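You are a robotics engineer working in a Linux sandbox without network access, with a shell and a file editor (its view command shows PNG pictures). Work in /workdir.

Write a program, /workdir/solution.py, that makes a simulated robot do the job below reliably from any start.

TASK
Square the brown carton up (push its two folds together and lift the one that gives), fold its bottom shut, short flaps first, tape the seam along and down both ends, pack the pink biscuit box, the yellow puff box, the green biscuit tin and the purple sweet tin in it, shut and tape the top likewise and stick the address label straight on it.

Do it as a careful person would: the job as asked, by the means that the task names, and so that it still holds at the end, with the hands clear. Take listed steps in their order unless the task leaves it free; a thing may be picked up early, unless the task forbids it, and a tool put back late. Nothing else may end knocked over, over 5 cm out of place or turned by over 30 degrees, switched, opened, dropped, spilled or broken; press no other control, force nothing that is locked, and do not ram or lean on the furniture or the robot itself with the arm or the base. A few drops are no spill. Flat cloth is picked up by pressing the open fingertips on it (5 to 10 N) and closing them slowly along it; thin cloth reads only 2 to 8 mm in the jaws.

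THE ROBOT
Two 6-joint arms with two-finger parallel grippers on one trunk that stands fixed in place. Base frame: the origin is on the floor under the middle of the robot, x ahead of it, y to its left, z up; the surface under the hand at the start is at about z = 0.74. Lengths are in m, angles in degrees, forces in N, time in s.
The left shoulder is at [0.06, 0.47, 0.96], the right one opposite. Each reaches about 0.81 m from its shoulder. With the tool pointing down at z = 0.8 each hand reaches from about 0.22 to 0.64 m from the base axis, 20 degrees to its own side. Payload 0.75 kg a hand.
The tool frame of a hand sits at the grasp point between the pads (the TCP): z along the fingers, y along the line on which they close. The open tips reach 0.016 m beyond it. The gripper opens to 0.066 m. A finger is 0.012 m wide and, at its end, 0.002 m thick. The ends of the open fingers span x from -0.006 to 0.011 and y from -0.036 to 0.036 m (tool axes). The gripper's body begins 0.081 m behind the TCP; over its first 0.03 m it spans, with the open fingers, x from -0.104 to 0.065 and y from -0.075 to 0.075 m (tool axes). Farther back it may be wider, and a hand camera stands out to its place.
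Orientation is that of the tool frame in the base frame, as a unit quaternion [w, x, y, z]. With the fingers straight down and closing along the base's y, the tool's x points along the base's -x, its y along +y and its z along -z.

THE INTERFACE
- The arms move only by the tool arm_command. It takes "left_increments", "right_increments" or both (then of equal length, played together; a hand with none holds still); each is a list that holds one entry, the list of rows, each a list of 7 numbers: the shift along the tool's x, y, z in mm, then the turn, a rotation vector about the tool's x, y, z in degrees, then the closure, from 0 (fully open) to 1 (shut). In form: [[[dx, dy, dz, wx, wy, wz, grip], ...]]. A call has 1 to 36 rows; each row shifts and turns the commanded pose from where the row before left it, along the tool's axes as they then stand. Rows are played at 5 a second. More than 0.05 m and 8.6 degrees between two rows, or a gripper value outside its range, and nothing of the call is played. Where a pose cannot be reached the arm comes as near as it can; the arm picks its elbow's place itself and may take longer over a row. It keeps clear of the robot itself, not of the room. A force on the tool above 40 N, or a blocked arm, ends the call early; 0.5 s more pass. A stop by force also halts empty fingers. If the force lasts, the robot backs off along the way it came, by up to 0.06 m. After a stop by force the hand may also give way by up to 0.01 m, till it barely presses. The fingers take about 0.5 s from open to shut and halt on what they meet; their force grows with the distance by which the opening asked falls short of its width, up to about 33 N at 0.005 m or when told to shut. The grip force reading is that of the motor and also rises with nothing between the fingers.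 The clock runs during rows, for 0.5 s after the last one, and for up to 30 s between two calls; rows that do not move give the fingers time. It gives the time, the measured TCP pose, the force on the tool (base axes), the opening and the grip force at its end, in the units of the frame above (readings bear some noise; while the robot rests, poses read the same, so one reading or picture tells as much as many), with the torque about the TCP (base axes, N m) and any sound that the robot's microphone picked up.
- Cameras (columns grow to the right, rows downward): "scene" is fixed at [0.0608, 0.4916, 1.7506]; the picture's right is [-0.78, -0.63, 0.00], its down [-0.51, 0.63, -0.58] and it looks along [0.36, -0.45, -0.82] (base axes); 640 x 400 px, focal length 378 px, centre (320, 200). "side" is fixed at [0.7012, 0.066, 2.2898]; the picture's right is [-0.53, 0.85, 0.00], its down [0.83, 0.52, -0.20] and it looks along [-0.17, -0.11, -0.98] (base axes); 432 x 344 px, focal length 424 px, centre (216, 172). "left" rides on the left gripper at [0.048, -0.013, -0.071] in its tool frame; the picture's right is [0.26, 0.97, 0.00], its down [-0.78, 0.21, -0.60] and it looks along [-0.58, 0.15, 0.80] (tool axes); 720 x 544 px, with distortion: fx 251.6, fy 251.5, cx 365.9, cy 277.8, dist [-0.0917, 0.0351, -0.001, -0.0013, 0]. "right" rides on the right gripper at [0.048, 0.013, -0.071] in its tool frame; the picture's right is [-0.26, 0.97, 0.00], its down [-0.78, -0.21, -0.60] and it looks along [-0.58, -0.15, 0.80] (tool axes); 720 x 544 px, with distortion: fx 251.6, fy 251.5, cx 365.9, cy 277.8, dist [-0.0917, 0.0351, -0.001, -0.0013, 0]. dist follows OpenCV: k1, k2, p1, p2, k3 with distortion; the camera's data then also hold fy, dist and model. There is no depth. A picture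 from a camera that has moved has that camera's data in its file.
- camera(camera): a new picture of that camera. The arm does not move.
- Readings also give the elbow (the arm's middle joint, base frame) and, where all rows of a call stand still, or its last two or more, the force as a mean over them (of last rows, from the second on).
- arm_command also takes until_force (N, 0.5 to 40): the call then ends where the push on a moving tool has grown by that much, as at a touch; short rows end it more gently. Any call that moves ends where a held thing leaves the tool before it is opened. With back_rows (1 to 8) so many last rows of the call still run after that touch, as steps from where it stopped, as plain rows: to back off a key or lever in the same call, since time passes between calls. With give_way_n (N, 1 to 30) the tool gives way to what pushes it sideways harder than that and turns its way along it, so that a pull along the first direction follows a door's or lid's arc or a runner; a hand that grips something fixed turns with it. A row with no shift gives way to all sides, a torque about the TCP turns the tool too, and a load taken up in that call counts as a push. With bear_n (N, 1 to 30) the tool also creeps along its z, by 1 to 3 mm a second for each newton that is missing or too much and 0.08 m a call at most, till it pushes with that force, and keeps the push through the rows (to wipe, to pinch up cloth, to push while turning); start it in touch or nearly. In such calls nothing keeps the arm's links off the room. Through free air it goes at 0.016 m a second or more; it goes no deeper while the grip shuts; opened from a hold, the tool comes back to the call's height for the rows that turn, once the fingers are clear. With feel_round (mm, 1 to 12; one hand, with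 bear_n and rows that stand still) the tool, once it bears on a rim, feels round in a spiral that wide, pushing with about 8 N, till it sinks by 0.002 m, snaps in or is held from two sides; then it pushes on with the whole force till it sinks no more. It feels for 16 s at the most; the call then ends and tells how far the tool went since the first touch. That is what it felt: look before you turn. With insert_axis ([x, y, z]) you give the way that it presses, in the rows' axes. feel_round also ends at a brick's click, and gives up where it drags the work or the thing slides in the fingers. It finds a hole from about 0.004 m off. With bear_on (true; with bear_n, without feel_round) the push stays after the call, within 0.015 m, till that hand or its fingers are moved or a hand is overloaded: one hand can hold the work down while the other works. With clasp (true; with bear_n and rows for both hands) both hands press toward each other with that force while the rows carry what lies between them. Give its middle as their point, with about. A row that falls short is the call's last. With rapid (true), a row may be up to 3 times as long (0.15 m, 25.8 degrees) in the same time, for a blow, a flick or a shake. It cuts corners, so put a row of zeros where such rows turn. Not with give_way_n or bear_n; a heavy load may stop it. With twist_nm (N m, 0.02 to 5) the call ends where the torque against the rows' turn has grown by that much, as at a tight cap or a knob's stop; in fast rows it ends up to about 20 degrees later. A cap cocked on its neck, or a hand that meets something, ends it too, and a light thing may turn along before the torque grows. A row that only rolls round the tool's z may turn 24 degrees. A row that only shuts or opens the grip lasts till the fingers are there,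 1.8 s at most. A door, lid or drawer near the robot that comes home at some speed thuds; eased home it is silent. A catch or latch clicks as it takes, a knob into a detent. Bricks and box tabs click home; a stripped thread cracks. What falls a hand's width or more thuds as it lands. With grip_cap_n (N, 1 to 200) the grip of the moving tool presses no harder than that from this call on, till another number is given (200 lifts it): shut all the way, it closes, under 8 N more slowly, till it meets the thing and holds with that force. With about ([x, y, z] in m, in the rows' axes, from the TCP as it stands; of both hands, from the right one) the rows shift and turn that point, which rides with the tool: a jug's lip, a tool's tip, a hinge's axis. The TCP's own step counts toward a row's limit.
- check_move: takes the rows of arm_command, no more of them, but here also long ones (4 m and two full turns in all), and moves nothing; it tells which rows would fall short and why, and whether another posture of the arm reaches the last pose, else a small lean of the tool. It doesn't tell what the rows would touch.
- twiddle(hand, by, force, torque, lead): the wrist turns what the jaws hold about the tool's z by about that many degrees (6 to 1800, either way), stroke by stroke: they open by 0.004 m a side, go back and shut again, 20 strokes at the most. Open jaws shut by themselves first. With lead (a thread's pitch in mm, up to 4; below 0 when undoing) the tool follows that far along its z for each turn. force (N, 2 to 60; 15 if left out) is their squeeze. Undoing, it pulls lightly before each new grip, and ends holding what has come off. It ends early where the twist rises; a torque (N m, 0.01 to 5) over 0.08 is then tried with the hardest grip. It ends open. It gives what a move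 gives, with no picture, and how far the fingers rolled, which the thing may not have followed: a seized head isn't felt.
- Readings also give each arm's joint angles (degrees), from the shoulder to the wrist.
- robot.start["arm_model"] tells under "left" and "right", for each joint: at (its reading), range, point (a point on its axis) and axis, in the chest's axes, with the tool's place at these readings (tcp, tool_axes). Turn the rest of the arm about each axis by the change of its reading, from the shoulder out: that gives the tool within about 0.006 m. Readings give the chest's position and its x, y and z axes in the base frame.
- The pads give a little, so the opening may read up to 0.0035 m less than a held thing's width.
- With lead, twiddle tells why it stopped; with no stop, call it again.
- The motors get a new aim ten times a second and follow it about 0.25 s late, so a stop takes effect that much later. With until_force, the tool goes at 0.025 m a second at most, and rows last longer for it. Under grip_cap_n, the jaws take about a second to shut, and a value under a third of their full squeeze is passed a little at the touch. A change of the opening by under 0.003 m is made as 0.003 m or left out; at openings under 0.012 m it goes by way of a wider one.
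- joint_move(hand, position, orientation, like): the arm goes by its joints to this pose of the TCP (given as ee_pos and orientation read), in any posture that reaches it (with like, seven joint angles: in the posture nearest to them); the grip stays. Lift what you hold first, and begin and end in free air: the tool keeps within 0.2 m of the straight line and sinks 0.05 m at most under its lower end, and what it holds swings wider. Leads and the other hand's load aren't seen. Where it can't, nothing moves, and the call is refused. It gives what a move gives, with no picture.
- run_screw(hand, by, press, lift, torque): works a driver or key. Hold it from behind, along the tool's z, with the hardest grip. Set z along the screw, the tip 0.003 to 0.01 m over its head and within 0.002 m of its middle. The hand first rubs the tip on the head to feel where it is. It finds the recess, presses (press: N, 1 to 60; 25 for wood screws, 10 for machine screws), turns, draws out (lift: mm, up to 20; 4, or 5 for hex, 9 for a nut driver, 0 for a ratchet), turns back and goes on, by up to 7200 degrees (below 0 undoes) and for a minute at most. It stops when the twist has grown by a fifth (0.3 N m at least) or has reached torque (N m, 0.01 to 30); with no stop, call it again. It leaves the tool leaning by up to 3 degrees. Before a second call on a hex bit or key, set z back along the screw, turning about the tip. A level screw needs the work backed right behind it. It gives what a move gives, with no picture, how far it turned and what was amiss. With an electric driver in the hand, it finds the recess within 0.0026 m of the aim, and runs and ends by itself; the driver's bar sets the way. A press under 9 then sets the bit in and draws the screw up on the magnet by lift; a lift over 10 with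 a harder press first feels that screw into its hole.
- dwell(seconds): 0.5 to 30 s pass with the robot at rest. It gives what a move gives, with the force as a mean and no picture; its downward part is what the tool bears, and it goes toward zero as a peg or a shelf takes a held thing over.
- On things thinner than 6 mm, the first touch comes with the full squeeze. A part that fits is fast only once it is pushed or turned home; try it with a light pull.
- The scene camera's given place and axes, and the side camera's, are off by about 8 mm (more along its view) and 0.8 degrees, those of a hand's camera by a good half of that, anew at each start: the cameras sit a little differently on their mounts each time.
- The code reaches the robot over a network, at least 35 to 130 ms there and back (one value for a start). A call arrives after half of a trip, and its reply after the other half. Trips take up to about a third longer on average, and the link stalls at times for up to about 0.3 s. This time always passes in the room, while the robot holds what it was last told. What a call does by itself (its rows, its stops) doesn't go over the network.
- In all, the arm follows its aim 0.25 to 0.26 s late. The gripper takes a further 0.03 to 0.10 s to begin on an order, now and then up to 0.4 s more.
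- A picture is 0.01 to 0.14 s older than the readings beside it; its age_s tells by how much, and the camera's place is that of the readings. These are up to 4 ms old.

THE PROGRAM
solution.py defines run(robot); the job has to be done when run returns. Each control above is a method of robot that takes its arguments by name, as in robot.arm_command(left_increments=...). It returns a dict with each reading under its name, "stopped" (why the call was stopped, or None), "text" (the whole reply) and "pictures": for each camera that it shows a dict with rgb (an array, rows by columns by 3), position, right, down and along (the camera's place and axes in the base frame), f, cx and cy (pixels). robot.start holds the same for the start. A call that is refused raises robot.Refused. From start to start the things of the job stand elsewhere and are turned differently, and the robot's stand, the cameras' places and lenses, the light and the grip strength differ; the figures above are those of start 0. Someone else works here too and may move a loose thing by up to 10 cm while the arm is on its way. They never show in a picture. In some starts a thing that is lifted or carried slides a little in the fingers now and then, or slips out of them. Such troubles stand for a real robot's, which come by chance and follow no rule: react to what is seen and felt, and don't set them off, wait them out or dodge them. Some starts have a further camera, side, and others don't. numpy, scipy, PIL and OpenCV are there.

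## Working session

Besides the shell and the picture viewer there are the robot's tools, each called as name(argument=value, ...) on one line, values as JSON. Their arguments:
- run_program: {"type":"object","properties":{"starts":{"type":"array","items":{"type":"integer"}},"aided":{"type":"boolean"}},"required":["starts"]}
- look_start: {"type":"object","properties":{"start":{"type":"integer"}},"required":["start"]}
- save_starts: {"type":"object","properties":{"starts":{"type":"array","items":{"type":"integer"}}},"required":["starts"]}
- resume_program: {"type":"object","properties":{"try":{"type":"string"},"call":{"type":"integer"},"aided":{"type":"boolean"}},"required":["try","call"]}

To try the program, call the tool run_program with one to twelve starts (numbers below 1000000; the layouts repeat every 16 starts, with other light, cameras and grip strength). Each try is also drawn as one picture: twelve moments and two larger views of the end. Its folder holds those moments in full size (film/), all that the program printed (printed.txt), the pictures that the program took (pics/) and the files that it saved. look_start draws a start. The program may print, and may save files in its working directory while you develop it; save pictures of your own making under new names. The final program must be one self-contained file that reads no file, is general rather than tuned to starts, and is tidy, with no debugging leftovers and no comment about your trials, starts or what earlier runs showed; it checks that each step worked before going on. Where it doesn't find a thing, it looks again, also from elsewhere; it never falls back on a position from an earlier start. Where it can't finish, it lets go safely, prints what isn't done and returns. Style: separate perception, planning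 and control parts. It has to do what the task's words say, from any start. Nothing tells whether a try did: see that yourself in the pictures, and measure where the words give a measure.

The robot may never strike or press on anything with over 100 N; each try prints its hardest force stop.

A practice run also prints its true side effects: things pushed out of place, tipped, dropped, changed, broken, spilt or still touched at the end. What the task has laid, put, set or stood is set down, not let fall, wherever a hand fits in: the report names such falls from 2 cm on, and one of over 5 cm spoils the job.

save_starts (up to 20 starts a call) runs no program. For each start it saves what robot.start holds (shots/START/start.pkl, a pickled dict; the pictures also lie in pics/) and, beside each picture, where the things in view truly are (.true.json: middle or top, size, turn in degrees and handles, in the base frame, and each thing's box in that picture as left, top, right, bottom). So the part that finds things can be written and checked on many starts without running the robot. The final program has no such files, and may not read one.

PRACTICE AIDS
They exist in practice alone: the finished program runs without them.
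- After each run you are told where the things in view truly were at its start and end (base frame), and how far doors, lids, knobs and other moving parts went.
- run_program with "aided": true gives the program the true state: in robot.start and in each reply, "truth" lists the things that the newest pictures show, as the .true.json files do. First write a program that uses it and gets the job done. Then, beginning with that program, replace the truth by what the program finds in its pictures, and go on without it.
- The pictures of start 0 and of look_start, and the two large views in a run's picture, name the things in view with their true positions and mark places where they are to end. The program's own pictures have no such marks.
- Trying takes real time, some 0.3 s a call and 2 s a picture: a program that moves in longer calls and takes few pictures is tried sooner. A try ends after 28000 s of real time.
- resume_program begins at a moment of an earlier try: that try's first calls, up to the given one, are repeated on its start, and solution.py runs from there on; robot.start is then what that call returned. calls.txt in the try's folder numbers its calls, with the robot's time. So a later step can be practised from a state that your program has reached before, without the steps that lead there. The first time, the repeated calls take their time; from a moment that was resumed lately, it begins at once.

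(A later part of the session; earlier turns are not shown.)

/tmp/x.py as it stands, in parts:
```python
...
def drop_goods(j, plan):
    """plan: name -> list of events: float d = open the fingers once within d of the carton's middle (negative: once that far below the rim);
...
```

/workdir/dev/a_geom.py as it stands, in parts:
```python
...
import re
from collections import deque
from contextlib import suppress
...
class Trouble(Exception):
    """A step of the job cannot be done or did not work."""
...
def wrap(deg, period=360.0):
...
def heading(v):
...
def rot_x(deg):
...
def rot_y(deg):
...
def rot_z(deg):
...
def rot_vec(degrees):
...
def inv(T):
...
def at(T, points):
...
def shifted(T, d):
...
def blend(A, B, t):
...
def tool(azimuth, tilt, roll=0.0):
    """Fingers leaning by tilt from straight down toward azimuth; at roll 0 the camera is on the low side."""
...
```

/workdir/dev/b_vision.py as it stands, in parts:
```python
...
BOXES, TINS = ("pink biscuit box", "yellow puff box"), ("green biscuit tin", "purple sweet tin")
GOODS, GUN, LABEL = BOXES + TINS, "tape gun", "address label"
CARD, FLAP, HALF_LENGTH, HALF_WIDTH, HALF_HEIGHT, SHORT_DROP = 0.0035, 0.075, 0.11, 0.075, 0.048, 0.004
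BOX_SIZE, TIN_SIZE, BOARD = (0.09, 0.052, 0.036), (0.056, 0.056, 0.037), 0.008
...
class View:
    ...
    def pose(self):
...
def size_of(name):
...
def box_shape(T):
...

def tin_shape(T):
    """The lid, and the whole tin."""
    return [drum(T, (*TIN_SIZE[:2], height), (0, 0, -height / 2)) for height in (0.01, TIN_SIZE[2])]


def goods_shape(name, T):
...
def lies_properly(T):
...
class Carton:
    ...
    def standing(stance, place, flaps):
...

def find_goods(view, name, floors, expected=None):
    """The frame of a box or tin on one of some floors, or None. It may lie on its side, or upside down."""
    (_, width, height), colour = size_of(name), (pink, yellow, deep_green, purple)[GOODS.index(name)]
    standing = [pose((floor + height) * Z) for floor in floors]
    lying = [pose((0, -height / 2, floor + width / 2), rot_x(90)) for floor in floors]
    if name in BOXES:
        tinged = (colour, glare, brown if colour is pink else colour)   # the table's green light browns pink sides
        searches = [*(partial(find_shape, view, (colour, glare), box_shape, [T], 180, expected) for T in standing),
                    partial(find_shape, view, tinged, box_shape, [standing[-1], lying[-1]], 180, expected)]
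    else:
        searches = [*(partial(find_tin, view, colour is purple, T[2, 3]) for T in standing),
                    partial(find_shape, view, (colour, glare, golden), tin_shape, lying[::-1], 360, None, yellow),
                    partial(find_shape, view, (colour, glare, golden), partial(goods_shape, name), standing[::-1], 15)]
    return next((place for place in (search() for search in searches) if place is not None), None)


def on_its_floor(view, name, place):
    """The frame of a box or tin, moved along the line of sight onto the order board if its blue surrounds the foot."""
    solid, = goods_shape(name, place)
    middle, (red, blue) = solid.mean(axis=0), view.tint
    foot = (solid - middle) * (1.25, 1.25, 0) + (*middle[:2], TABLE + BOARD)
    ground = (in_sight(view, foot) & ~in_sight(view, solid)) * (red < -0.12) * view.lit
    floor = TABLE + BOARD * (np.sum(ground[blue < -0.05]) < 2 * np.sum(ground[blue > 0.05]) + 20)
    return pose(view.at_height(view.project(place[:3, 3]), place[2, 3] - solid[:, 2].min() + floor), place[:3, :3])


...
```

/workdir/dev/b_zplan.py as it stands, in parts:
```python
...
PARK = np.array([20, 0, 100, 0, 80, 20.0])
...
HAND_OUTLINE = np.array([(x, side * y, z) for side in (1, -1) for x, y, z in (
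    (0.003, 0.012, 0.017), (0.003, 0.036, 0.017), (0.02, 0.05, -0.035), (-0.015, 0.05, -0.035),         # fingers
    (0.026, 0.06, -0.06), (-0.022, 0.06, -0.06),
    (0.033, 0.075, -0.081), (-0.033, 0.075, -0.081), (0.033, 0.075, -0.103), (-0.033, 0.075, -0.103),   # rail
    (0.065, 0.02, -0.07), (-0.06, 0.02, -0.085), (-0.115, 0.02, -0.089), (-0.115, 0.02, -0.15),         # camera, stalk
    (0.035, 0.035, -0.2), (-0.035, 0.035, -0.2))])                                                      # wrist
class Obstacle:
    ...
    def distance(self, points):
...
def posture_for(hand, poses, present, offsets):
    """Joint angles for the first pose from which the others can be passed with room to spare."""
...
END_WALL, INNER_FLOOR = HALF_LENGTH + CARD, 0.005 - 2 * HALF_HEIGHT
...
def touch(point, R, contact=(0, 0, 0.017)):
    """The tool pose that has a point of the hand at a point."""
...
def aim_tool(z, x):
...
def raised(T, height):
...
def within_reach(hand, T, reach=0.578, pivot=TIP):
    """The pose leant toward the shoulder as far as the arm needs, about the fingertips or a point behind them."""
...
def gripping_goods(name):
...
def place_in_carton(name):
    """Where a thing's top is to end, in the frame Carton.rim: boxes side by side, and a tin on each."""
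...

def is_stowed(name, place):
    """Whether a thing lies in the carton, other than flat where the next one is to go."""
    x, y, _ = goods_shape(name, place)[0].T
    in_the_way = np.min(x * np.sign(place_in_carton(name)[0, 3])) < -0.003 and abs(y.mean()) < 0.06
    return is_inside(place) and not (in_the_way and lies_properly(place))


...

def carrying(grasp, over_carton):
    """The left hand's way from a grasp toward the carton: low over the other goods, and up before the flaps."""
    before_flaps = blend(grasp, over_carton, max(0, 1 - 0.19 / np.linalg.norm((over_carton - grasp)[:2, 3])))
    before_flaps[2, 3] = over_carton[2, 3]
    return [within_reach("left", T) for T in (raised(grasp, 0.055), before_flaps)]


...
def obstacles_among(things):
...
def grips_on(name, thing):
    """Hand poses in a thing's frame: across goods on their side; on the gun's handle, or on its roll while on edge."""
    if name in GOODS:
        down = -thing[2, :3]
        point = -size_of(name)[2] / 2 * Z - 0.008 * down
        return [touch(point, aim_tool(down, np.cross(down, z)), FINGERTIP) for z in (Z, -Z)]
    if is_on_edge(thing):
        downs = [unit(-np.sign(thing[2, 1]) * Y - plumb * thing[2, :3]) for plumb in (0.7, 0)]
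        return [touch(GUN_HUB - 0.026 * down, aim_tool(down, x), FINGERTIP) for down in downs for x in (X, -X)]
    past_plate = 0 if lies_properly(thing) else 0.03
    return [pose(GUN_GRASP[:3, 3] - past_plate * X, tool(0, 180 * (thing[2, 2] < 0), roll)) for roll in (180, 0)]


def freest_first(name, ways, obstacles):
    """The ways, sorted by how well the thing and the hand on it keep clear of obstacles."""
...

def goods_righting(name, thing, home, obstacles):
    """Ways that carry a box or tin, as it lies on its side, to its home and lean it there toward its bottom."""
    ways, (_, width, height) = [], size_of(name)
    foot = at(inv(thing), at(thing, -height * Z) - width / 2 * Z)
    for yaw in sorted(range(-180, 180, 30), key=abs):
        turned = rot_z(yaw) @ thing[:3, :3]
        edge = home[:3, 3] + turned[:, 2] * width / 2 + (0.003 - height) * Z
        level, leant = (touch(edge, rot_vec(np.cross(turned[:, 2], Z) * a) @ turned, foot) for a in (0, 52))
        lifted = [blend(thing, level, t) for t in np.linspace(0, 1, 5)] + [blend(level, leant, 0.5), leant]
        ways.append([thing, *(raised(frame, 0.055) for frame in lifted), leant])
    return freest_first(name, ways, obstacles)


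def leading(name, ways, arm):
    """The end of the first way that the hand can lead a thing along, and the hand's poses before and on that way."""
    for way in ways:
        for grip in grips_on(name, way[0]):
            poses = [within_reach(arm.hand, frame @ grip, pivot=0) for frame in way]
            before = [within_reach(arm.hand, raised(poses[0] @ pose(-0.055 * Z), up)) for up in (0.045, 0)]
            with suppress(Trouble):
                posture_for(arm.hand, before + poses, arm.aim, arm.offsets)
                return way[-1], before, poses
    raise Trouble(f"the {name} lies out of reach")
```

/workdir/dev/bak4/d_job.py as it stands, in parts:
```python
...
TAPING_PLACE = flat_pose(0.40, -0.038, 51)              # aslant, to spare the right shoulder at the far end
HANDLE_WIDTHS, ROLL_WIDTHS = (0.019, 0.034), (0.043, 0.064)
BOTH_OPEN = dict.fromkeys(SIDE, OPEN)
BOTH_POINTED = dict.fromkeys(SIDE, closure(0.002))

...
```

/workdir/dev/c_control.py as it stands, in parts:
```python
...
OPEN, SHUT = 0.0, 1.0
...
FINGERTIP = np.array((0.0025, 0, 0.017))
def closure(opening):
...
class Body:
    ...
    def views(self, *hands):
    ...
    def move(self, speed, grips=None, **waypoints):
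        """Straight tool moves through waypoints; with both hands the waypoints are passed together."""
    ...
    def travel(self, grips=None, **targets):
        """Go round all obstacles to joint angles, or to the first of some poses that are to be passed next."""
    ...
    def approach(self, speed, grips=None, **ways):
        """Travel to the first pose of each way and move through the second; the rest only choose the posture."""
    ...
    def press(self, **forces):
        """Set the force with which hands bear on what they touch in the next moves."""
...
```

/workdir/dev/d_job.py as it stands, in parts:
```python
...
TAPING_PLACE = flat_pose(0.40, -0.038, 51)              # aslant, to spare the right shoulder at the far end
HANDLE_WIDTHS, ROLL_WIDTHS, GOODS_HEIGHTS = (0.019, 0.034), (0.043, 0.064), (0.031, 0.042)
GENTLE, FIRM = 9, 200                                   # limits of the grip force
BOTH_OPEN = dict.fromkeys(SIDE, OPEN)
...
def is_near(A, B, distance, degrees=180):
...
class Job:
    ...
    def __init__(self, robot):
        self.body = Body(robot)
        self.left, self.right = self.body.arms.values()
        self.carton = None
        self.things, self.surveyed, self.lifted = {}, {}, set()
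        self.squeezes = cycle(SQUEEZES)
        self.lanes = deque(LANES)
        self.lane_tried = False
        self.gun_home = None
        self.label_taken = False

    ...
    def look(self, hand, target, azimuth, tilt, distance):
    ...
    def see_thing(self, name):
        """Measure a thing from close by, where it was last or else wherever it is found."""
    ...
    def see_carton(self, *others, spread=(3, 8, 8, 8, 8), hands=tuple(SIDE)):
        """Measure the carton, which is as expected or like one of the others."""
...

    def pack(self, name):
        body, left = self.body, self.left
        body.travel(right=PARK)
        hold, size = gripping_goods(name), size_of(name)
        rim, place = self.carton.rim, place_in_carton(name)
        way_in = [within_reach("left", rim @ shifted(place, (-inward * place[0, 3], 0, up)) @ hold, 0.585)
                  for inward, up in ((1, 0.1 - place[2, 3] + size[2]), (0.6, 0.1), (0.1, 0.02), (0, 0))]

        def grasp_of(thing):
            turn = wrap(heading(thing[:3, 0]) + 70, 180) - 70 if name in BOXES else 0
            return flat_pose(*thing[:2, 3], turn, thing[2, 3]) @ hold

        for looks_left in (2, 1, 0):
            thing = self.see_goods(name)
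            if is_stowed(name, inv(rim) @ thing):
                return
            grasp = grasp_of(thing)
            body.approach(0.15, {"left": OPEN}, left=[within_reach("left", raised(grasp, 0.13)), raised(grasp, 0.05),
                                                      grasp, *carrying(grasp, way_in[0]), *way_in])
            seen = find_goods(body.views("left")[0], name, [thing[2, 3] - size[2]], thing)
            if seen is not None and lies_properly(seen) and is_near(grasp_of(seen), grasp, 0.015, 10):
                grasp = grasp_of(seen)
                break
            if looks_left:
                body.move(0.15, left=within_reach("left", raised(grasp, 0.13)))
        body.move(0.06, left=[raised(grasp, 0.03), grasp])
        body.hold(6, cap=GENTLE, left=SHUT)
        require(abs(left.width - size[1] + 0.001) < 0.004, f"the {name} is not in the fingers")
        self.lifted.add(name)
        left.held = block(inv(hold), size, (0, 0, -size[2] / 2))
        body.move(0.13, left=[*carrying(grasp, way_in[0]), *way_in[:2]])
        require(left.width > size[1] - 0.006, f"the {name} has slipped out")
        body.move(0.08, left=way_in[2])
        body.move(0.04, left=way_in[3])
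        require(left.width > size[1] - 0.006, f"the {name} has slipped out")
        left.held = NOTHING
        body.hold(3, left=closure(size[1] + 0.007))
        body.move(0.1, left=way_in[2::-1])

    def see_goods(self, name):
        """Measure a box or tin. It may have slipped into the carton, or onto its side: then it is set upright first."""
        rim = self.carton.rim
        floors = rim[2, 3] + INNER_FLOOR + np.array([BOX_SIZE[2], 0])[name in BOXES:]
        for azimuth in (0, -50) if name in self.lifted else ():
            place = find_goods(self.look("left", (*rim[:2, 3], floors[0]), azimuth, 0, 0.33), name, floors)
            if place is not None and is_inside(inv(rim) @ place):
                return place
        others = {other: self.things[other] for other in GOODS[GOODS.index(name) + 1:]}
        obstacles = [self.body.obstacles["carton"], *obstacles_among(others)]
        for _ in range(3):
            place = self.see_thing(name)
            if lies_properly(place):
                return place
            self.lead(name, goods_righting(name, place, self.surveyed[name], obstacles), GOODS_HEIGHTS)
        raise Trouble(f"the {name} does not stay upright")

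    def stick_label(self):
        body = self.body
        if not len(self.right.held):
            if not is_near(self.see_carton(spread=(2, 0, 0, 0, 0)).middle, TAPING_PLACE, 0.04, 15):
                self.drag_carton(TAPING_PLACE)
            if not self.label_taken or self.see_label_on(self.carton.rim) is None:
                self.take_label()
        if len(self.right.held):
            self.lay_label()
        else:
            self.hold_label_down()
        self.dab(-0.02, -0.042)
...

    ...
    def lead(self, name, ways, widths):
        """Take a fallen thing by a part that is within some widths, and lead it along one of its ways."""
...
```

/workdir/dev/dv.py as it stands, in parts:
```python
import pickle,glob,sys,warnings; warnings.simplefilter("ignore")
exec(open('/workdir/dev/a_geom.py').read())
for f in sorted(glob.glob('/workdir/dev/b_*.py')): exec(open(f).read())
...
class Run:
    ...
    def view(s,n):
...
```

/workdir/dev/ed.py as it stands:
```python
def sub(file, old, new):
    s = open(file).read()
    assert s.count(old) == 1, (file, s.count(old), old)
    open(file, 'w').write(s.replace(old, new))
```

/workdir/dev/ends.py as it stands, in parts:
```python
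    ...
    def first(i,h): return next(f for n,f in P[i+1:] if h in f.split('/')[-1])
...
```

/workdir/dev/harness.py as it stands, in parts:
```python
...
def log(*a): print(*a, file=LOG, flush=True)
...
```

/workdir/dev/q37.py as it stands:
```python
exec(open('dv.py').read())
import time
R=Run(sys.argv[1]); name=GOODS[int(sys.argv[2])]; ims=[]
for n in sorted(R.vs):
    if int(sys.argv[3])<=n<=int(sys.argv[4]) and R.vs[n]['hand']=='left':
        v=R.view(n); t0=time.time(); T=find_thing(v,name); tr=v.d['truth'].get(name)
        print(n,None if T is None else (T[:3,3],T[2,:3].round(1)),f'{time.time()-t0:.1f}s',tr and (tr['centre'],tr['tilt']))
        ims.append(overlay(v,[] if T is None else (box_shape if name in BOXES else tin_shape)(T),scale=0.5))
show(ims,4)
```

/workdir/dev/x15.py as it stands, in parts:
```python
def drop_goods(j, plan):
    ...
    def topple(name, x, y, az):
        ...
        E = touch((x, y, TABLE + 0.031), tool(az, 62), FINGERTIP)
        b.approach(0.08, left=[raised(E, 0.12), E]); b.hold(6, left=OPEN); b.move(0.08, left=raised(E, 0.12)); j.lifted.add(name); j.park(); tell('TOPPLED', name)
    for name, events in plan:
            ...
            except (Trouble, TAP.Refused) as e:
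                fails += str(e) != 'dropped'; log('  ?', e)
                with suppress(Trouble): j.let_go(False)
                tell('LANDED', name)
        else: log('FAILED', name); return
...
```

View /workdir/v/a.png

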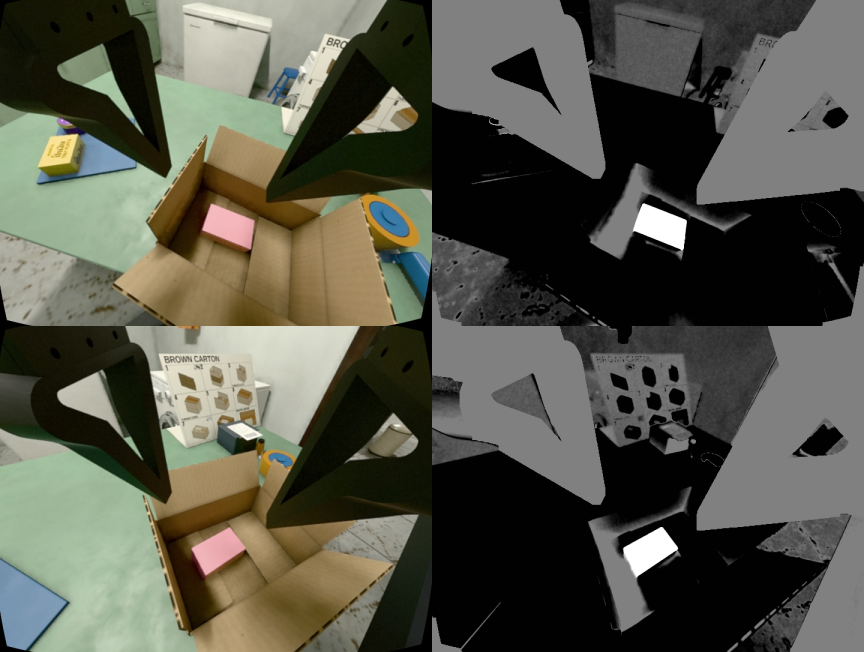

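```bash
cd /workdir/dev; cat > /tmp/p.py <<'E'
from ed import sub
sub('a_geom.py','from collections import deque','from collections import Counter, deque')
# perception
sub('b_vision.py','''def tin_shape(T):''','''def upper_face_of_box(T):
    return [solid[np.argsort(solid[:, 2])[4:]] for solid in box_shape(T)]


def tin_shape(T):''')
sub('b_vision.py','''                    partial(find_shape, view, tinged, box_shape, [standing[-1], lying[-1]], 180, expected)]
''','''                    partial(find_shape, view, tinged, box_shape, [standing[-1], lying[-1]], 180, expected),
                    partial(find_shape, view, (colour, glare), upper_face_of_box, [standing[-1], lying[-1]], 180)]
''')
# planning
s=open('b_zplan.py').read()
a=s.index('def is_stowed'); b=s.index('def carrying(')
s=s[:a]+'''def goods_grasp(name, thing, rim):
    """The grasp of a box or tin that lies flat. In the carton it leans off the nearer long wall."""
    turn = wrap(heading(thing[:3, 0]) + 70, 180) - 70 if name in BOXES else 0
    lean = -11 * np.clip((inv(rim) @ thing)[0, 3] / 0.032, -1, 1) * (name in BOXES and is_in_carton(thing, rim))
    return pose(thing[:3, 3], rot_vec(rim[:3, 1] * lean) @ rot_z(turn)) @ gripping_goods(name)


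def is_in_carton(thing, rim, half_length=HALF_LENGTH):
    return bool(np.all(np.abs((inv(rim) @ thing)[:2, 3]) < (HALF_WIDTH, half_length)))


'''+s[b:]
open('b_zplan.py','w').write(s)
sub('b_zplan.py','''    """Hand poses in a thing's frame: across goods on their side; on the gun's handle, or on its roll while on edge."""
    if name in GOODS:
        down = -thing[2, :3]
        point = -size_of(name)[2] / 2 * Z - 0.008 * down
        return [touch(point, aim_tool(down, np.cross(down, z)), FINGERTIP) for z in (Z, -Z)]
''','''    """Hand poses in a thing's frame: across goods from above; on the gun's handle, or on its roll while on edge."""
    if name in GOODS:
        down, (across, up) = -thing[2, :3], (Y, 0.002) if lies_properly(thing) else (Z, 0.008)
        point = -size_of(name)[2] / 2 * Z - up * down
        return [touch(point, aim_tool(down, np.cross(down, y)), FINGERTIP) for y in (across, -across)]
''')
s=open('b_zplan.py').read()
a=s.index('def goods_righting')
s=s[:a]+'''def goods_returning(name, thing, home, obstacles):
    """Ways that carry a box or tin to its home. If it lies on its side, they lean it there toward its bottom."""
    _, width, height = size_of(name)
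    ways, off_middle = [], 0 if lies_properly(thing) else width / 2
    foot = -height * Z - off_middle * thing[2, :3]
    for yaw in sorted(range(-180, 180, 30), key=abs):
        turned = rot_z(yaw) @ thing[:3, :3]
        edge = home[:3, 3] + off_middle * turned[:, 2] + (0.003 - height) * Z
        level, leant = (touch(edge, rot_vec(np.cross(turned[:, 2], Z) * a) @ turned, foot) for a in (0, 52))
        lifted = [blend(thing, level, t) for t in np.linspace(0, 1, 5)] + [blend(level, leant, 0.5), leant]
        ways.append([thing, *(raised(frame, 0.055) for frame in lifted), leant])
    return freest_first(name, ways, obstacles)


def crowding_by(carton, grasp):
    """By how much the hand comes nearer to the carton than it should."""
    return max(0.0, 0.01 - carton.distance(at(grasp, HAND_OUTLINE)))


def leading(name, ways, arm, carton):
    """The end of the first way that the hand can lead a thing along, and the hand's poses before and on that way."""
    for way in ways:
        for grip in sorted(grips_on(name, way[0]), key=lambda grip: crowding_by(carton, way[0] @ grip)):
            poses = [within_reach(arm.hand, frame @ grip, pivot=0) for frame in way]
            before = [within_reach(arm.hand, raised(poses[0] @ pose(-0.055 * Z), up)) for up in (0.045, 0)]
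            with suppress(Trouble):
                posture_for(arm.hand, before + poses, arm.aim, arm.offsets)
                return way[-1], before, poses
    raise Trouble(f"the {name} lies out of reach")
'''
open('b_zplan.py','w').write(s)
# job
s=open('d_job.py').read()
a=s.index('    def pack(self, name):'); b=s.index('        body.move(0.06, left=[raised(grasp, 0.03), grasp])')
s=s[:a]+'''    def pack(self, name):
        body, left, rim = self.body, self.left, self.see_carton().rim
        body.travel(right=PARK)
        hold, size, place = gripping_goods(name), size_of(name), place_in_carton(name)
        way_in = [within_reach("left", rim @ shifted(place, (-inward * place[0, 3], 0, up)) @ hold, 0.585)
                  for inward, up in ((1, 0.1 - place[2, 3] + size[2]), (0.6, 0.1), (0.1, 0.02), (0, 0))]
        fallen_in = self.see_in_carton(name) if self.grips[name] else None
        if fallen_in is not None:
            if not (self.grips[name] == 1 and lies_properly(fallen_in) and is_in_carton(fallen_in, rim, 0.035)):
                return      # it is packed as it lies: the fingers don't get at it

        for looks_left in (2, 1, 0):
            thing = self.see_goods(name) if fallen_in is None else fallen_in
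            grasp = goods_grasp(name, thing, rim)
            body.approach(0.15, {"left": OPEN}, left=[within_reach("left", raised(grasp, 0.13)), raised(grasp, 0.05),
                                                      grasp, *carrying(grasp, way_in[0]), *way_in])
            seen = find_goods(body.views("left")[0], name, [thing[2, 3] - size[2]], thing)
            if seen is not None and lies_properly(seen) and is_near(goods_grasp(name, seen, rim), grasp, 0.015, 10):
                grasp = goods_grasp(name, seen, rim)
                break
            if looks_left:
                body.move(0.15, left=within_reach("left", raised(grasp, 0.13)))
        self.grips[name] += 1
'''+s[b:]
a=s.index('    def see_goods(self, name):'); b=s.index('    def stick_label(self):')
s=s[:a]+'''    def see_in_carton(self, name):
        """Where in the carton a box or tin lies, or None."""
        rim = self.carton.rim
        floors = rim[2, 3] + INNER_FLOOR + np.array([0] if name in BOXES else [BOX_SIZE[2], 0])
        for azimuth in (0, -50):
            place = find_goods(self.look("left", (*rim[:2, 3], floors[0]), azimuth, 0, 0.33), name, floors)
            if place is not None and is_in_carton(place, rim):
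                return place
        return None

    def see_goods(self, name):
        """Measure a box or tin. If it has fallen on its side or too near the carton, it is first set back upright."""
        carton = self.body.obstacles["carton"]
        others = obstacles_among({other: self.things[other] for other in GOODS[GOODS.index(name) + 1:]})
        for _ in range(3):
            place = self.see_thing(name)
            if lies_properly(place) and not crowding_by(carton, goods_grasp(name, place, self.carton.rim)):
                return place
            self.lead(name, goods_returning(name, place, self.surveyed[name], [carton, *others]),
                      GOODS_WIDTHS if lies_properly(place) else GOODS_HEIGHTS)
        raise Trouble(f"the {name} does not stay upright")

'''+s[b:]
open('d_job.py','w').write(s)
sub('d_job.py','''        self.lifted.add(name)
''','')
sub('d_job.py','self.things, self.surveyed, self.lifted = {}, {}, set()','self.things, self.surveyed, self.grips = {}, {}, Counter()')
sub('d_job.py','''HANDLE_WIDTHS, ROLL_WIDTHS, GOODS_HEIGHTS = (0.019, 0.034), (0.043, 0.064), (0.031, 0.042)
''','''HANDLE_WIDTHS, ROLL_WIDTHS = (0.019, 0.034), (0.043, 0.064)
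GOODS_WIDTHS, GOODS_HEIGHTS = (0.047, 0.06), (0.031, 0.042)
''')
sub('d_job.py','leading(name, ways, arm)','leading(name, ways, arm, body.obstacles["carton"])')
sub('x15.py',"j.lifted.add(name); ","j.grips[name] = 1; ")
sub('x15.py',"                fails += str(e) != 'dropped'; log('  ?', e)\n","                fails += str(e) != 'dropped'; log('  ?', e)\n                if str(e) == 'dropped': j.grips[name] = 1\n")
E
PYTHONPATH=. python3 /tmp/p.py; python3 q34.py '1(1[0-9]|2[0-7])_' | tail -8; python3 q36.py 137 138 139
cat > q38.py <<'E'
exec(open('dv.py').read())
for d,ns,k in (('139',(359,362,459,462),(0,1,2,3)),('138',(620,),(0,1,2,3))):
  R=Run(d)
  for n in ns:
    v=R.view(n)
    for name in GOODS:
        floors=0.8385+INNER_FLOOR+np.array([0] if name in BOXES else [BOX_SIZE[2],0])
        T=find_goods(v,name,floors); print(d,n,name[:6],None if T is None else (T[:3,3],round(heading(T[:3,0])),T[2,:3].round(1)),v.d['truth'][name]['centre'])
E
python3 q38.py
```

```text
123 216 112 pink b ('none', 'board') (array([0.291, 0.352, 0.784]), 1) None
127 219 106 green  ('none', 'board') (array([0.46 , 0.388, 0.785]), 0) None
127 236 392 purple ('none', 'board') (array([0.461, 0.38 , 0.785]), 0) None
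127 236 395 purple ('none', 'board') (array([0.46 , 0.381, 0.785]), 0) None
Counter({('old', 'board'): 361, ('none', 'none'): 26, ('none', 'board'): 4}) 41.77169704437256
138 623 green  FAR [0.565 0.134 0.759] True [0.506, 0.213, 0.807] 83 cam [-0.01   0.127  0.221]
138 626 green  FAR [0.565 0.134 0.759] True [0.506, 0.213, 0.807] 83 cam [-0.015  0.128  0.311]
138 635 green  FAR [0.566 0.133 0.759] True [0.506, 0.213, 0.807] 83 cam [-0.159  0.159  0.294]
138 650 green  FAR [0.564 0.133 0.759] True [0.506, 0.213, 0.807] 83 cam [-0.093  0.189  0.245]
[(('flat', 'gn', 'none'), 16), (('flat', 'gn', 'ok'), 11), (('flat', 'pn', 'none'), 14), (('flat', 'pn', 'ok'), 15), (('flat', 'px', 'none'), 9), (('flat', 'px', 'ok'), 34), (('flat', 'yx', 'none'), 21), (('flat', 'yx', 'ok'), 19), (('side', 'gn', 'FAR'), 4), (('side', 'gn', 'none'), 8)] 35.1987726688385
139 359 pink b None [0.448, 0.167, 0.758]
139 359 yellow None [0.439, 0.361, 0.766]
139 359 green  None [0.582, 0.34, 0.766]
139 359 purple None [0.529, 0.42, 0.766]
139 362 pink b (array([0.442, 0.161, 0.784]), 51, array([0., 0., 1.])) [0.448, 0.167, 0.758]
139 362 yellow None [0.439, 0.361, 0.766]
139 362 green  None [0.582, 0.34, 0.766]
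139 362 purple None [0.529, 0.42, 0.766]
139 459 pink b (array([ 0.39 , -0.031,  0.784]), 87, array([0., 0., 1.])) [0.392, -0.031, 0.765]
139 459 yellow (array([0.439, 0.361, 0.784]), 34, array([0., 0., 1.])) [0.439, 0.361, 0.766]
139 459 green  None [0.582, 0.34, 0.766]
139 459 purple None [0.529, 0.42, 0.766]
139 462 pink b (array([ 0.389, -0.032,  0.784]), 86, array([0., 0., 1.])) [0.392, -0.031, 0.765]
139 462 yellow None [0.439, 0.361, 0.766]
139 462 green  None [0.582, 0.34, 0.766]
139 462 purple None [0.529, 0.42, 0.766]
138 620 pink b (array([ 0.415, -0.019,  0.784]), -88, array([0., 0., 1.])) [0.409, -0.019, 0.765]
138 620 yellow None [0.339, -0.025, 0.765]
138 620 green  None [0.506, 0.213, 0.807]
138 620 purple None [0.529, 0.42, 0.766]
```

```bash
cd /workdir/dev; (echo "RESUME='/workdir/runs/135_start406/state_332.pkl'"; cat x15.py; cat <<'E'
def EXPERIMENT(j):
    j.grips = Counter()
    drop_goods(j, zip(GOODS, ((0.21, 0.17, 0.02), (0.22, 0.2, 0.06), ((0.48, 0.2, -10), 0.2, 0.02), ((0.5, 0.22, 10), 0.24, 0.07))))
E
) > /tmp/x.py; ./mk /tmp/x.py
```

```text
(no output)
```

resume_program(try="135_start406", call=332, aided=true)

```text
start 406: the program ran to its end; ended at 763 s after 160 calls; force stops 0; side effects: post lamduan was dropped, not set down; picture: runs/140_start406/film.png
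truly, at the start (base frame, m): brown carton middle [0.471, 0.01, 0.742], turned -116.0 degrees; pink biscuit box middle [0.491, 0.281, 0.766], turned 33.0 degrees; brown carton inside top [0.433, 0.028, 0.818], turned -116.0 degrees; yellow puff box middle [0.439, 0.361, 0.766], turned 33.0 degrees; green biscuit tin middle [0.582, 0.34, 0.766], turned 33.0 degrees; purple sweet tin middle [0.529, 0.42, 0.766], turned 33.0 degrees; address label middle [0.673, -0.36, 0.815], turned -92.0 degrees; brown carton back bottom flap middle [0.327, -0.086, 0.751], turned to 0.0 degrees (shut 90.0, open 0.0); order board middle [0.503, 0.346, 0.744], turned 33.0 degrees; brown carton back wall middle [0.404, -0.125, 0.751], turned to 178.0 degrees (shut 90.0, open 0.0); brown carton front bottom flap middle [0.393, 0.048, 0.742], turned to 0.0 degrees (shut 90.0, open 0.0); brown carton left bottom flap middle [0.412, 0.078, 0.748], turned to 0.0 degrees (shut 90.0, open 0.0); brown carton back top flap middle [0.482, -0.163, 0.751], turned to 0.0 degrees (shut 90.0, open 0.0); brown carton left wall middle [0.486, 0.041, 0.748], turned to 2.0 degrees (shut 90.0, open 0.0); brown carton front top flap middle [0.548, -0.028, 0.742], turned to 0.0 degrees (shut 90.0, open 0.0); brown carton left top flap middle [0.56, 0.005, 0.748], turned to 0.0 degrees (shut 90.0, open 0.0)
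truly, at the end (base frame, m): brown carton middle [0.447, 0.013, 0.79], turned -119.0 degrees; pink biscuit box middle [0.492, 0.173, 0.758], turned -25.0 degrees; brown carton inside top [0.38, 0.05, 0.748], turned -119.0 degrees; yellow puff box middle [0.439, 0.361, 0.766], turned 33.0 degrees; green biscuit tin middle [0.582, 0.34, 0.766], turned 33.0 degrees; purple sweet tin middle [0.529, 0.421, 0.766], turned 33.0 degrees; address label middle [0.673, -0.36, 0.815], turned -92.0 degrees; blue tape gun middle [0.467, -0.375, 0.769], turned 11.0 degrees; brown carton left top flap middle [0.422, 0.125, 0.865], turned to 37.0 degrees (shut 90.0, open 0.0); order board middle [0.503, 0.346, 0.744], turned 33.0 degrees; brown carton left wall middle [0.433, 0.145, 0.79], turned to 87.4 degrees (shut 90.0, open 0.0); brown carton back top flap middle [0.291, 0.093, 0.869], turned to -34.8 degrees (shut 90.0, open 0.0); brown carton right top flap middle [0.323, -0.05, 0.872], turned to -0.0 degrees (shut 90.0, open 0.0); brown carton left bottom flap middle [0.415, 0.111, 0.747], turned to 91.9 degrees (shut 90.0, open 0.0); brown carton back wall middle [0.31, 0.082, 0.79], turned to 92.6 degrees (shut 90.0, open 0.0); brown carton front top flap middle [0.464, 0.003, 0.87], turned to -32.1 degrees (shut 90.0, open 0.0)
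truly, parts that move: brown carton back bottom flap turns from 90 (shut) to 0 (open) degrees: 0 at the start, 0 to 90.4 on the way, 90.4 at the end; brown carton back wall turns from 90 (shut) to 0 (open) degrees: 178 at the start, 92.6 to 178 on the way, 92.6 at the end; brown carton front bottom flap turns from 90 (shut) to 0 (open) degrees: 0 at the start, 0 to 90.4 on the way, 90.3 at the end; brown carton left bottom flap turns from 90 (shut) to 0 (open) degrees: 0 at the start, 0 to 92.3 on the way, 91.9 at the end; brown carton back top flap turns from 90 (shut) to 0 (open) degrees: 0 at the start, -35.5 to 0 on the way, -34.8 at the end; brown carton left wall turns from 90 (shut) to 0 (open) degrees: 2 at the start, 2 to 87.5 on the way, 87.4 at the end; brown carton front top flap turns from 90 (shut) to 0 (open) degrees: 0 at the start, -34.9 to 0 on the way, -32.1 at the end; brown carton left top flap turns from 90 (shut) to 0 (open) degrees: 0 at the start, 0 to 67.6 on the way, 37 at the end
```

```bash
cd /workdir/dev; ./gl 140 | grep -v "^ carton"
```

```text
140_start406/
 thing 340 pink [.491 .28  .784] 33 [0 1] true [.491 .281 .766] yaw 33.0 tilt 0
 goods 344 pink [.488 .281 .784] 33 [0 1] true [.491 .281 .766] yaw 33.0 tilt 0
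DROP [.075 .194 .115]
 ? dropped
LANDED 359 pink true [.45 .169 .758] yaw 47.0 tilt 0 in rim [ .082 .192 -.081]
 > see_in_carton pink call 364 t=593
 goods 367 pink None true [.45 .169 .758] yaw 47.0 tilt 0
 goods 370 pink [.443 .162 .784] 48 [0 1] true [.45 .169 .758] yaw 47.0 tilt 0
 thing 373 pink [.449 .168 .776] 47 [0 1] true [.45 .169 .758] yaw 47.0 tilt 0
 thing 376 pink [.451 .165 .776] 49 [0 1] true [.45 .169 .758] yaw 47.0 tilt 0
 > lead pink call 376 t=605
 thing 386 pink [.494 .278 .784] 18 [0 1] true [.494 .278 .766] yaw 18.0 tilt 0
 goods 390 pink [.494 .278 .784] 18 [0 1] true [.494 .278 .766] yaw 18.0 tilt 0
DROP [.068 .155 .134]
 ! 394 64.1 heard: thud
 ? dropped
LANDED 405 pink true [.461 .116 .758] yaw -28.0 tilt 0 in rim [ .092 .138 -.081]
 > see_in_carton pink call 410 t=660
 goods 413 pink None true [.461 .116 .758] yaw -28.0 tilt 0
 thing 419 pink [.46  .116 .776] -28 [0 1] true [.461 .116 .758] yaw -28.0 tilt 0
 thing 422 pink [.463 .115 .776] -27 [0 1] true [.461 .116 .758] yaw -28.0 tilt 0
 > lead pink call 422 t=672
 TROUBLE 434 the fingers do not pass round the pink ['lead' 2157]
 ? the fingers do not pass round the pink
LANDED 444 pink true [.492 .173 .758] yaw -25.0 tilt 0 in rim [ .119 .199 -.081]
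 TROUBLE 458 the carton is not seen as it should be ['pack' 2011 'see_carton' 1609]
 ? the carton is not seen as it should be
LANDED 468 pink true [.492 .173 .758] yaw -25.0 tilt 0 in rim [ .119 .199 -.081]
 TROUBLE 482 the carton is not seen as it should be ['pack' 2011 'see_carton' 1609]
 ? the carton is not seen as it should be
LANDED 492 pink true [.492 .173 .758] yaw -25.0 tilt 0 in rim [ .119 .199 -.081]
FAILED pink
end 492 762.7 mid [.378 .048 .79 ] yaw -29.0 tilt 90 bbf~90 btf=-35 fbf~90 ftf=-32 lbf=92 ltf=37 lw=87 rbf~92 
```

```bash
cd /workdir/dev; cat > /tmp/p.py <<'E'
from ed import sub
sub('b_zplan.py','''    """Hand poses in a thing's frame: across goods from above; on the gun's handle, or on its roll while on edge."""
    if name in GOODS:
        down, (across, up) = -thing[2, :3], (Y, 0.002) if lies_properly(thing) else (Z, 0.008)
        point = -size_of(name)[2] / 2 * Z - up * down
        return [touch(point, aim_tool(down, np.cross(down, y)), FINGERTIP) for y in (across, -across)]
''','''    """Hand poses in a thing's frame: across goods on their side; on the gun's handle, or on its roll while on edge."""
    if name in GOODS:
        down = -thing[2, :3]
        point = -size_of(name)[2] / 2 * Z - 0.008 * down
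        return [touch(point, aim_tool(down, np.cross(down, z)), FINGERTIP) for z in (Z, -Z)]
''')
sub('b_zplan.py','''def goods_returning(name, thing, home, obstacles):
    """Ways that carry a box or tin to its home. If it lies on its side, they lean it there toward its bottom."""
    _, width, height = size_of(name)
    ways, off_middle = [], 0 if lies_properly(thing) else width / 2
    foot = -height * Z - off_middle * thing[2, :3]
''','''def goods_righting(name, thing, home, obstacles):
    """Ways that carry a box or tin, as it lies on its side, to its home and lean it there toward its bottom."""
    ways, (_, width, height) = [], size_of(name)
    foot = -height * Z - width / 2 * thing[2, :3]
''')
sub('b_zplan.py','off_middle * turned[:, 2]','width / 2 * turned[:, 2]')
sub('b_zplan.py','''def is_in_carton(''','''def on_top_of(name, thing, left, up):
    """Fingertips on a box or tin, with the hand leaning away from the carton's left end."""
    solid, = goods_shape(name, thing)
    return touch(np.r_[solid[:, :2].mean(axis=0), solid[:, 2].max()] + (0, left, up), tool(-90, 38), (0.008, 0, 0.017))


def is_in_carton(''')
sub('d_job.py','''GOODS_WIDTHS, GOODS_HEIGHTS = (0.047, 0.06), (0.031, 0.042)
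''','')
sub('d_job.py','''HANDLE_WIDTHS, ROLL_WIDTHS = (0.019, 0.034), (0.043, 0.064)''','''HANDLE_WIDTHS, ROLL_WIDTHS, GOODS_HEIGHTS = (0.019, 0.034), (0.043, 0.064), (0.031, 0.042)''')
s=open('d_job.py').read()
a=s.index('    def see_goods(self, name):'); b=s.index('    def stick_label(self):')
s=s[:a]+'''    def see_goods(self, name):
        """Measure a box or tin. If it has fallen beside the carton or on its side, that is put right first."""
        carton = self.body.obstacles["carton"]
        others = obstacles_among({other: self.things[other] for other in GOODS[GOODS.index(name) + 1:]})
        for _ in range(5):
            place = self.see_thing(name)
            grasps = ([goods_grasp(name, place, self.carton.rim)] if lies_properly(place) else
                      [place @ grip for grip in grips_on(name, place)])
            if all(crowding_by(carton, grasp) for grasp in grasps):
                self.draw_aside(name, place)
            elif lies_properly(place):
                return place
            else:
                self.lead(name, goods_righting(name, place, self.surveyed[name], [carton, *others]), GOODS_HEIGHTS)
        raise Trouble(f"the {name} does not come to lie flat and free")

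    def draw_aside(self, name, place):
        body, tips = self.body, partial(on_top_of, name, place)
        body.approach(0.08, {"left": closure(0.015)}, left=[tips(0.04, 0.09), tips(0, 0.008), tips(0.06, 0)])
        body.press(left=-4 * Z)
        body.move(0.03, left=[tips(0, 0), tips(0.06, 0)])
        body.press(left=0)
        body.move(0.08, left=tips(0.06, 0.08))
        self.things[name] = shifted(place, 0.06 * Y)

'''+s[b:]
open('d_job.py','w').write(s)
E
PYTHONPATH=. python3 /tmp/p.py; (echo "RESUME='/workdir/runs/135_start406/state_332.pkl'"; cat x15.py; cat <<'E'
def EXPERIMENT(j):
    j.grips = Counter()
    drop_goods(j, zip(GOODS, ((0.21, 0.17, 0.02), (0.22, 0.17, 0.06), ((0.48, 0.2, -10), 0.17, 0.02), ((0.5, 0.22, 10), 0.24, 0.07))))
E
) > /tmp/x.py; ./mk /tmp/x.py
```

```text
(no output)
```

resume_program(try="135_start406", call=332, aided=true)

```text
start 406: the program ran to its end; ended at 930 s after 311 calls; force stops 0; side effects: post lamduan was dropped, not set down; picture: runs/141_start406/film.png
truly, at the start (base frame, m): brown carton middle [0.471, 0.01, 0.742], turned -116.0 degrees; pink biscuit box middle [0.491, 0.281, 0.766], turned 33.0 degrees; brown carton inside top [0.433, 0.028, 0.818], turned -116.0 degrees; yellow puff box middle [0.439, 0.361, 0.766], turned 33.0 degrees; green biscuit tin middle [0.582, 0.34, 0.766], turned 33.0 degrees; purple sweet tin middle [0.529, 0.42, 0.766], turned 33.0 degrees; address label middle [0.673, -0.36, 0.815], turned -92.0 degrees; brown carton back bottom flap middle [0.327, -0.086, 0.751], turned to 0.0 degrees (shut 90.0, open 0.0); order board middle [0.503, 0.346, 0.744], turned 33.0 degrees; brown carton back wall middle [0.404, -0.125, 0.751], turned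 to 178.0 degrees (shut 90.0, open 0.0); brown carton front bottom flap middle [0.393, 0.048, 0.742], turned to 0.0 degrees (shut 90.0, open 0.0); brown carton left bottom flap middle [0.412, 0.078, 0.748], turned to 0.0 degrees (shut 90.0, open 0.0); brown carton back top flap middle [0.482, -0.163, 0.751], turned to 0.0 degrees (shut 90.0, open 0.0); brown carton left wall middle [0.486, 0.041, 0.748], turned to 2.0 degrees (shut 90.0, open 0.0); brown carton front top flap middle [0.548, -0.028, 0.742], turned to 0.0 degrees (shut 90.0, open 0.0); brown carton left top flap middle [0.56, 0.005, 0.748], turned to 0.0 degrees (shut 90.0, open 0.0)
truly, at the end (base frame, m): brown carton middle [0.451, -0.018, 0.79], turned -89.0 degrees; pink biscuit box middle [0.439, 0.143, 0.785], turned 109.0 degrees; brown carton inside top [0.374, -0.02, 0.748], turned -89.0 degrees; yellow puff box middle [0.442, 0.366, 0.766], turned 35.0 degrees; green biscuit tin middle [0.585, 0.347, 0.766], turned 35.0 degrees; purple sweet tin middle [0.531, 0.427, 0.766], turned 35.0 degrees; address label middle [0.673, -0.36, 0.815], turned -92.0 degrees; brown carton right top flap middle [0.377, -0.135, 0.872], turned to -0.0 degrees (shut 90.0, open 0.0); blue tape gun middle [0.467, -0.375, 0.769], turned 11.0 degrees; order board middle [0.507, 0.352, 0.744], turned 35.0 degrees; brown carton left top flap middle [0.372, 0.088, 0.872], turned to 0.6 degrees (shut 90.0, open 0.0); brown carton right wall middle [0.377, -0.135, 0.79], turned to 87.4 degrees (shut 90.0, open 0.0); brown carton left wall middle [0.372, 0.089, 0.79], turned to 87.4 degrees (shut 90.0, open 0.0); brown carton right bottom flap middle [0.375, -0.097, 0.748], turned to 93.5 degrees (shut 90.0, open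 0.0); brown carton front top flap middle [0.472, -0.018, 0.87], turned to -32.6 degrees (shut 90.0, open 0.0); brown carton back top flap middle [0.276, -0.029, 0.869], turned to -35.5 degrees (shut 90.0, open 0.0)
truly, parts that move: brown carton back bottom flap turns from 90 (shut) to 0 (open) degrees: 0 at the start, 0 to 90.4 on the way, 90.4 at the end; brown carton back wall turns from 90 (shut) to 0 (open) degrees: 178 at the start, 92.6 to 178 on the way, 92.6 at the end; brown carton front bottom flap turns from 90 (shut) to 0 (open) degrees: 0 at the start, 0 to 90.4 on the way, 90.4 at the end; brown carton left bottom flap turns from 90 (shut) to 0 (open) degrees: 0 at the start, 0 to 92.3 on the way, 92.3 at the end; brown carton back top flap turns from 90 (shut) to 0 (open) degrees: 0 at the start, -35.5 to 0 on the way, -35.5 at the end; brown carton left wall turns from 90 (shut) to 0 (open) degrees: 2 at the start, 2 to 87.4 on the way, 87.4 at the end; brown carton front top flap turns from 90 (shut) to 0 (open) degrees: 0 at the start, -32.6 to 0 on the way, -32.6 at the end; brown carton left top flap turns from 90 (shut) to 0 (open) degrees: 0 at the start, 0 to 0.6 on the way, 0.6 at the end
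```

```bash
cd /workdir/dev; ./gl 141 | grep -v "^ carton\|see_in_carton"
```

```text
141_start406/
 thing 340 pink [.491 .28  .784] 33 [0 1] true [.491 .281 .766] yaw 33.0 tilt 0
 goods 344 pink [.488 .281 .784] 33 [0 1] true [.491 .281 .766] yaw 33.0 tilt 0
DROP [.075 .194 .115]
 ! 348 571.6 heard: thud
 ? dropped
LANDED 359 pink true [.449 .168 .758] yaw 5.0 tilt 0 in rim [ .081 .191 -.081]
 goods 367 pink None true [.449 .168 .758] yaw 5.0 tilt 0
 goods 370 pink [.442 .161 .784] 50 [0 1] true [.449 .168 .758] yaw 5.0 tilt 0
 thing 373 pink [.448 .167 .776] 50 [0 1] true [.449 .168 .758] yaw 5.0 tilt 0
 thing 376 pink [.451 .164 .776] 51 [0 1] true [.449 .168 .758] yaw 5.0 tilt 0
 > draw_aside pink call 376 t=605
 thing 383 pink [.444 .183 .776] 46 [0 1] true [.444 .183 .758] yaw 46.0 tilt 0
 > draw_aside pink call 383 t=621
 thing 390 pink [.435 .202 .776] 35 [0 1] true [.434 .202 .758] yaw 35.0 tilt 0
 goods 394 pink [.431 .201 .776] 36 [0 1] true [.434 .202 .758] yaw 35.0 tilt 0
DROP [.044 .159 .132]
 ! 398 653.1 heard: thud
 ? dropped
LANDED 409 pink true [.439 .143 .785] yaw 109.0 tilt 90 in rim [ .07 .167 -.053]
 goods 417 pink None true [.439 .143 .785] yaw 109.0 tilt 90
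 thing 423 pink None true [.439 .143 .785] yaw 109.0 tilt 90
 thing 435 pink [.448 .115 .776] -73 [0 1] true [.439 .143 .785] yaw 109.0 tilt 90
 thing 438 pink None true [.439 .143 .785] yaw 109.0 tilt 90
 thing 450 pink [.458 .119 .776] -62 [0 1] true [.439 .143 .785] yaw 109.0 tilt 90
 thing 453 pink None true [.439 .143 .785] yaw 109.0 tilt 90
 TROUBLE 477 the pink is not seen ['see_goods' 2065 'see_thing' 1596]
 ? the pink is not seen
LANDED 487 pink true [.439 .143 .785] yaw 109.0 tilt 90 in rim [ .07 .166 -.053]
 goods 495 pink None true [.439 .143 .785] yaw 109.0 tilt 90
 thing 501 pink None true [.439 .143 .785] yaw 109.0 tilt 90
 thing 513 pink [.448 .116 .776] -73 [0 1] true [.439 .143 .785] yaw 109.0 tilt 90
 thing 516 pink None true [.439 .143 .785] yaw 109.0 tilt 90
 thing 528 pink [.457 .119 .776] -63 [0 1] true [.439 .143 .785] yaw 109.0 tilt 90
 thing 531 pink None true [.439 .143 .785] yaw 109.0 tilt 90
 TROUBLE 555 the pink is not seen ['see_goods' 2065 'see_thing' 1596]
 ? the pink is not seen
LANDED 565 pink true [.439 .143 .785] yaw 109.0 tilt 90 in rim [ .07 .166 -.053]
 goods 573 pink None true [.439 .143 .785] yaw 109.0 tilt 90
 thing 579 pink None true [.439 .143 .785] yaw 109.0 tilt 90
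 thing 591 pink [.448 .115 .776] -73 [0 1] true [.439 .143 .785] yaw 109.0 tilt 90
 thing 594 pink None true [.439 .143 .785] yaw 109.0 tilt 90
 thing 606 pink [.458 .119 .776] -63 [0 1] true [.439 .143 .785] yaw 109.0 tilt 90
 thing 609 pink None true [.439 .143 .785] yaw 109.0 tilt 90
 TROUBLE 633 the pink is not seen ['see_goods' 2065 'see_thing' 1596]
 ? the pink is not seen
LANDED 643 pink true [.439 .143 .785] yaw 109.0 tilt 90 in rim [ .07 .166 -.053]
FAILED pink
end 643 93.1 mid [ .374 -.023 .79 ] yaw 1.0 tilt 90 bbf~90 btf=-36 fbf~90 ftf=-33 lbf~92 lw=87 rbf=94 
```

```bash
cd /workdir/dev; cat > /tmp/p.py <<'E'
from ed import sub
s=open('b_vision.py').read()
a=s.index('def find_goods('); b=s.index('def on_its_floor(')
s=s[:a]+'''def find_goods(view, name, floors, expected=None):
    """The frame of a box or tin on one of some floors, or None. It may have toppled; upside down counts as upright."""
    (length, width, height), colour = size_of(name), (pink, yellow, deep_green, purple)[GOODS.index(name)]
    upright = [pose((floor + height) * Z) for floor in floors]
    on_side = [pose((0, -height / 2, floor + width / 2), rot_x(90)) for floor in floors]
    if name in BOXES:
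        rests = [upright[-1], on_side[-1], pose((height / 2, 0, floors[-1] + length / 2), rot_y(90))]
        tinged = (colour, glare, brown if colour is pink else colour)   # the table's green light browns pink sides
        searches = [*(partial(find_shape, view, (colour, glare), box_shape, [T], 180, expected) for T in upright),
                    partial(find_shape, view, tinged, box_shape, rests, 180, expected),
                    partial(find_shape, view, (colour, glare), upper_face_of_box, rests, 180)]
    else:
        colours = (colour, glare, golden)
        searches = [*(partial(find_tin, view, colour is purple, T[2, 3]) for T in upright),
                    partial(find_shape, view, colours, tin_shape, on_side[::-1], 360, None, yellow),
                    partial(find_shape, view, colours, partial(goods_shape, name), upright[::-1], 15)]
    return next((place for place in (search() for search in searches) if place is not None), None)


'''+s[b:]
open('b_vision.py','w').write(s)
sub('b_zplan.py','''        down = -thing[2, :3]
        point = -size_of(name)[2] / 2 * Z - 0.008 * down
''','''        down = -thing[2, :3]
        point = -size_of(name)[2] / 2 * Z - (np.abs(down) @ size_of(name) / 2 - 0.018) * down
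''')
sub('b_zplan.py','''    ways, (_, width, height) = [], size_of(name)
    foot = -height * Z - width / 2 * thing[2, :3]
''','''    ways, height, half = [], size_of(name)[2], np.abs(thing[2, :3]) @ size_of(name) / 2
    foot = -height * Z - half * thing[2, :3]
''')
sub('b_zplan.py','width / 2 * turned[:, 2]','half * turned[:, 2]')
sub('b_zplan.py','Ways that carry a box or tin, as it lies on its side, to its home','Ways that carry a toppled box or tin to its home')
sub('b_zplan.py','across goods on their side;','across toppled goods;')
E
PYTHONPATH=. python3 /tmp/p.py; python3 q37.py 141 0 417 477
```

```text
417 None 0.2s ([0.439, 0.143, 0.785], 90)
420 (array([0.441, 0.123, 0.785]), array([-1.,  0.,  0.])) 0.2s ([0.439, 0.143, 0.785], 90)
423 None 0.2s ([0.439, 0.143, 0.785], 90)
426 (array([0.446, 0.125, 0.785]), array([-1.,  0.,  0.])) 0.1s ([0.439, 0.143, 0.785], 90)
429 (array([0.445, 0.126, 0.785]), array([-1.,  0.,  0.])) 0.1s ([0.439, 0.143, 0.785], 90)
432 (array([0.445, 0.124, 0.785]), array([-1.,  0.,  0.])) 0.1s ([0.439, 0.143, 0.785], 90)
435 (array([0.448, 0.115, 0.776]), array([0., 0., 1.])) 0.0s ([0.439, 0.143, 0.785], 90)
438 (array([0.444, 0.126, 0.785]), array([-1.,  0.,  0.])) 0.1s ([0.439, 0.143, 0.785], 90)
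441 (array([0.445, 0.126, 0.785]), array([-1.,  0.,  0.])) 0.1s ([0.439, 0.143, 0.785], 90)
444 (array([0.443, 0.125, 0.785]), array([-1.,  0.,  0.])) 0.1s ([0.439, 0.143, 0.785], 90)
447 (array([0.446, 0.123, 0.785]), array([-1.,  0.,  0.])) 0.1s ([0.439, 0.143, 0.785], 90)
450 (array([0.458, 0.119, 0.776]), array([0., 0., 1.])) 0.0s ([0.439, 0.143, 0.785], 90)
453 (array([0.445, 0.126, 0.785]), array([-1.,  0.,  0.])) 0.1s ([0.439, 0.143, 0.785], 90)
456 (array([0.446, 0.125, 0.785]), array([-1.,  0.,  0.])) 0.1s ([0.439, 0.143, 0.785], 90)
459 (array([0.443, 0.126, 0.785]), array([-1.,  0.,  0.])) 0.1s ([0.439, 0.143, 0.785], 90)
462 None 0.1s ([0.439, 0.143, 0.785], 90)
465 None 0.1s ([0.439, 0.143, 0.785], 90)
468 (array([0.446, 0.125, 0.785]), array([-1.,  0.,  0.])) 0.1s ([0.439, 0.143, 0.785], 90)
471 None 0.1s ([0.439, 0.143, 0.785], 90)
474 None 0.1s ([0.439, 0.143, 0.785], 90)
477 None 0.1s ([0.439, 0.143, 0.785], 90)
```

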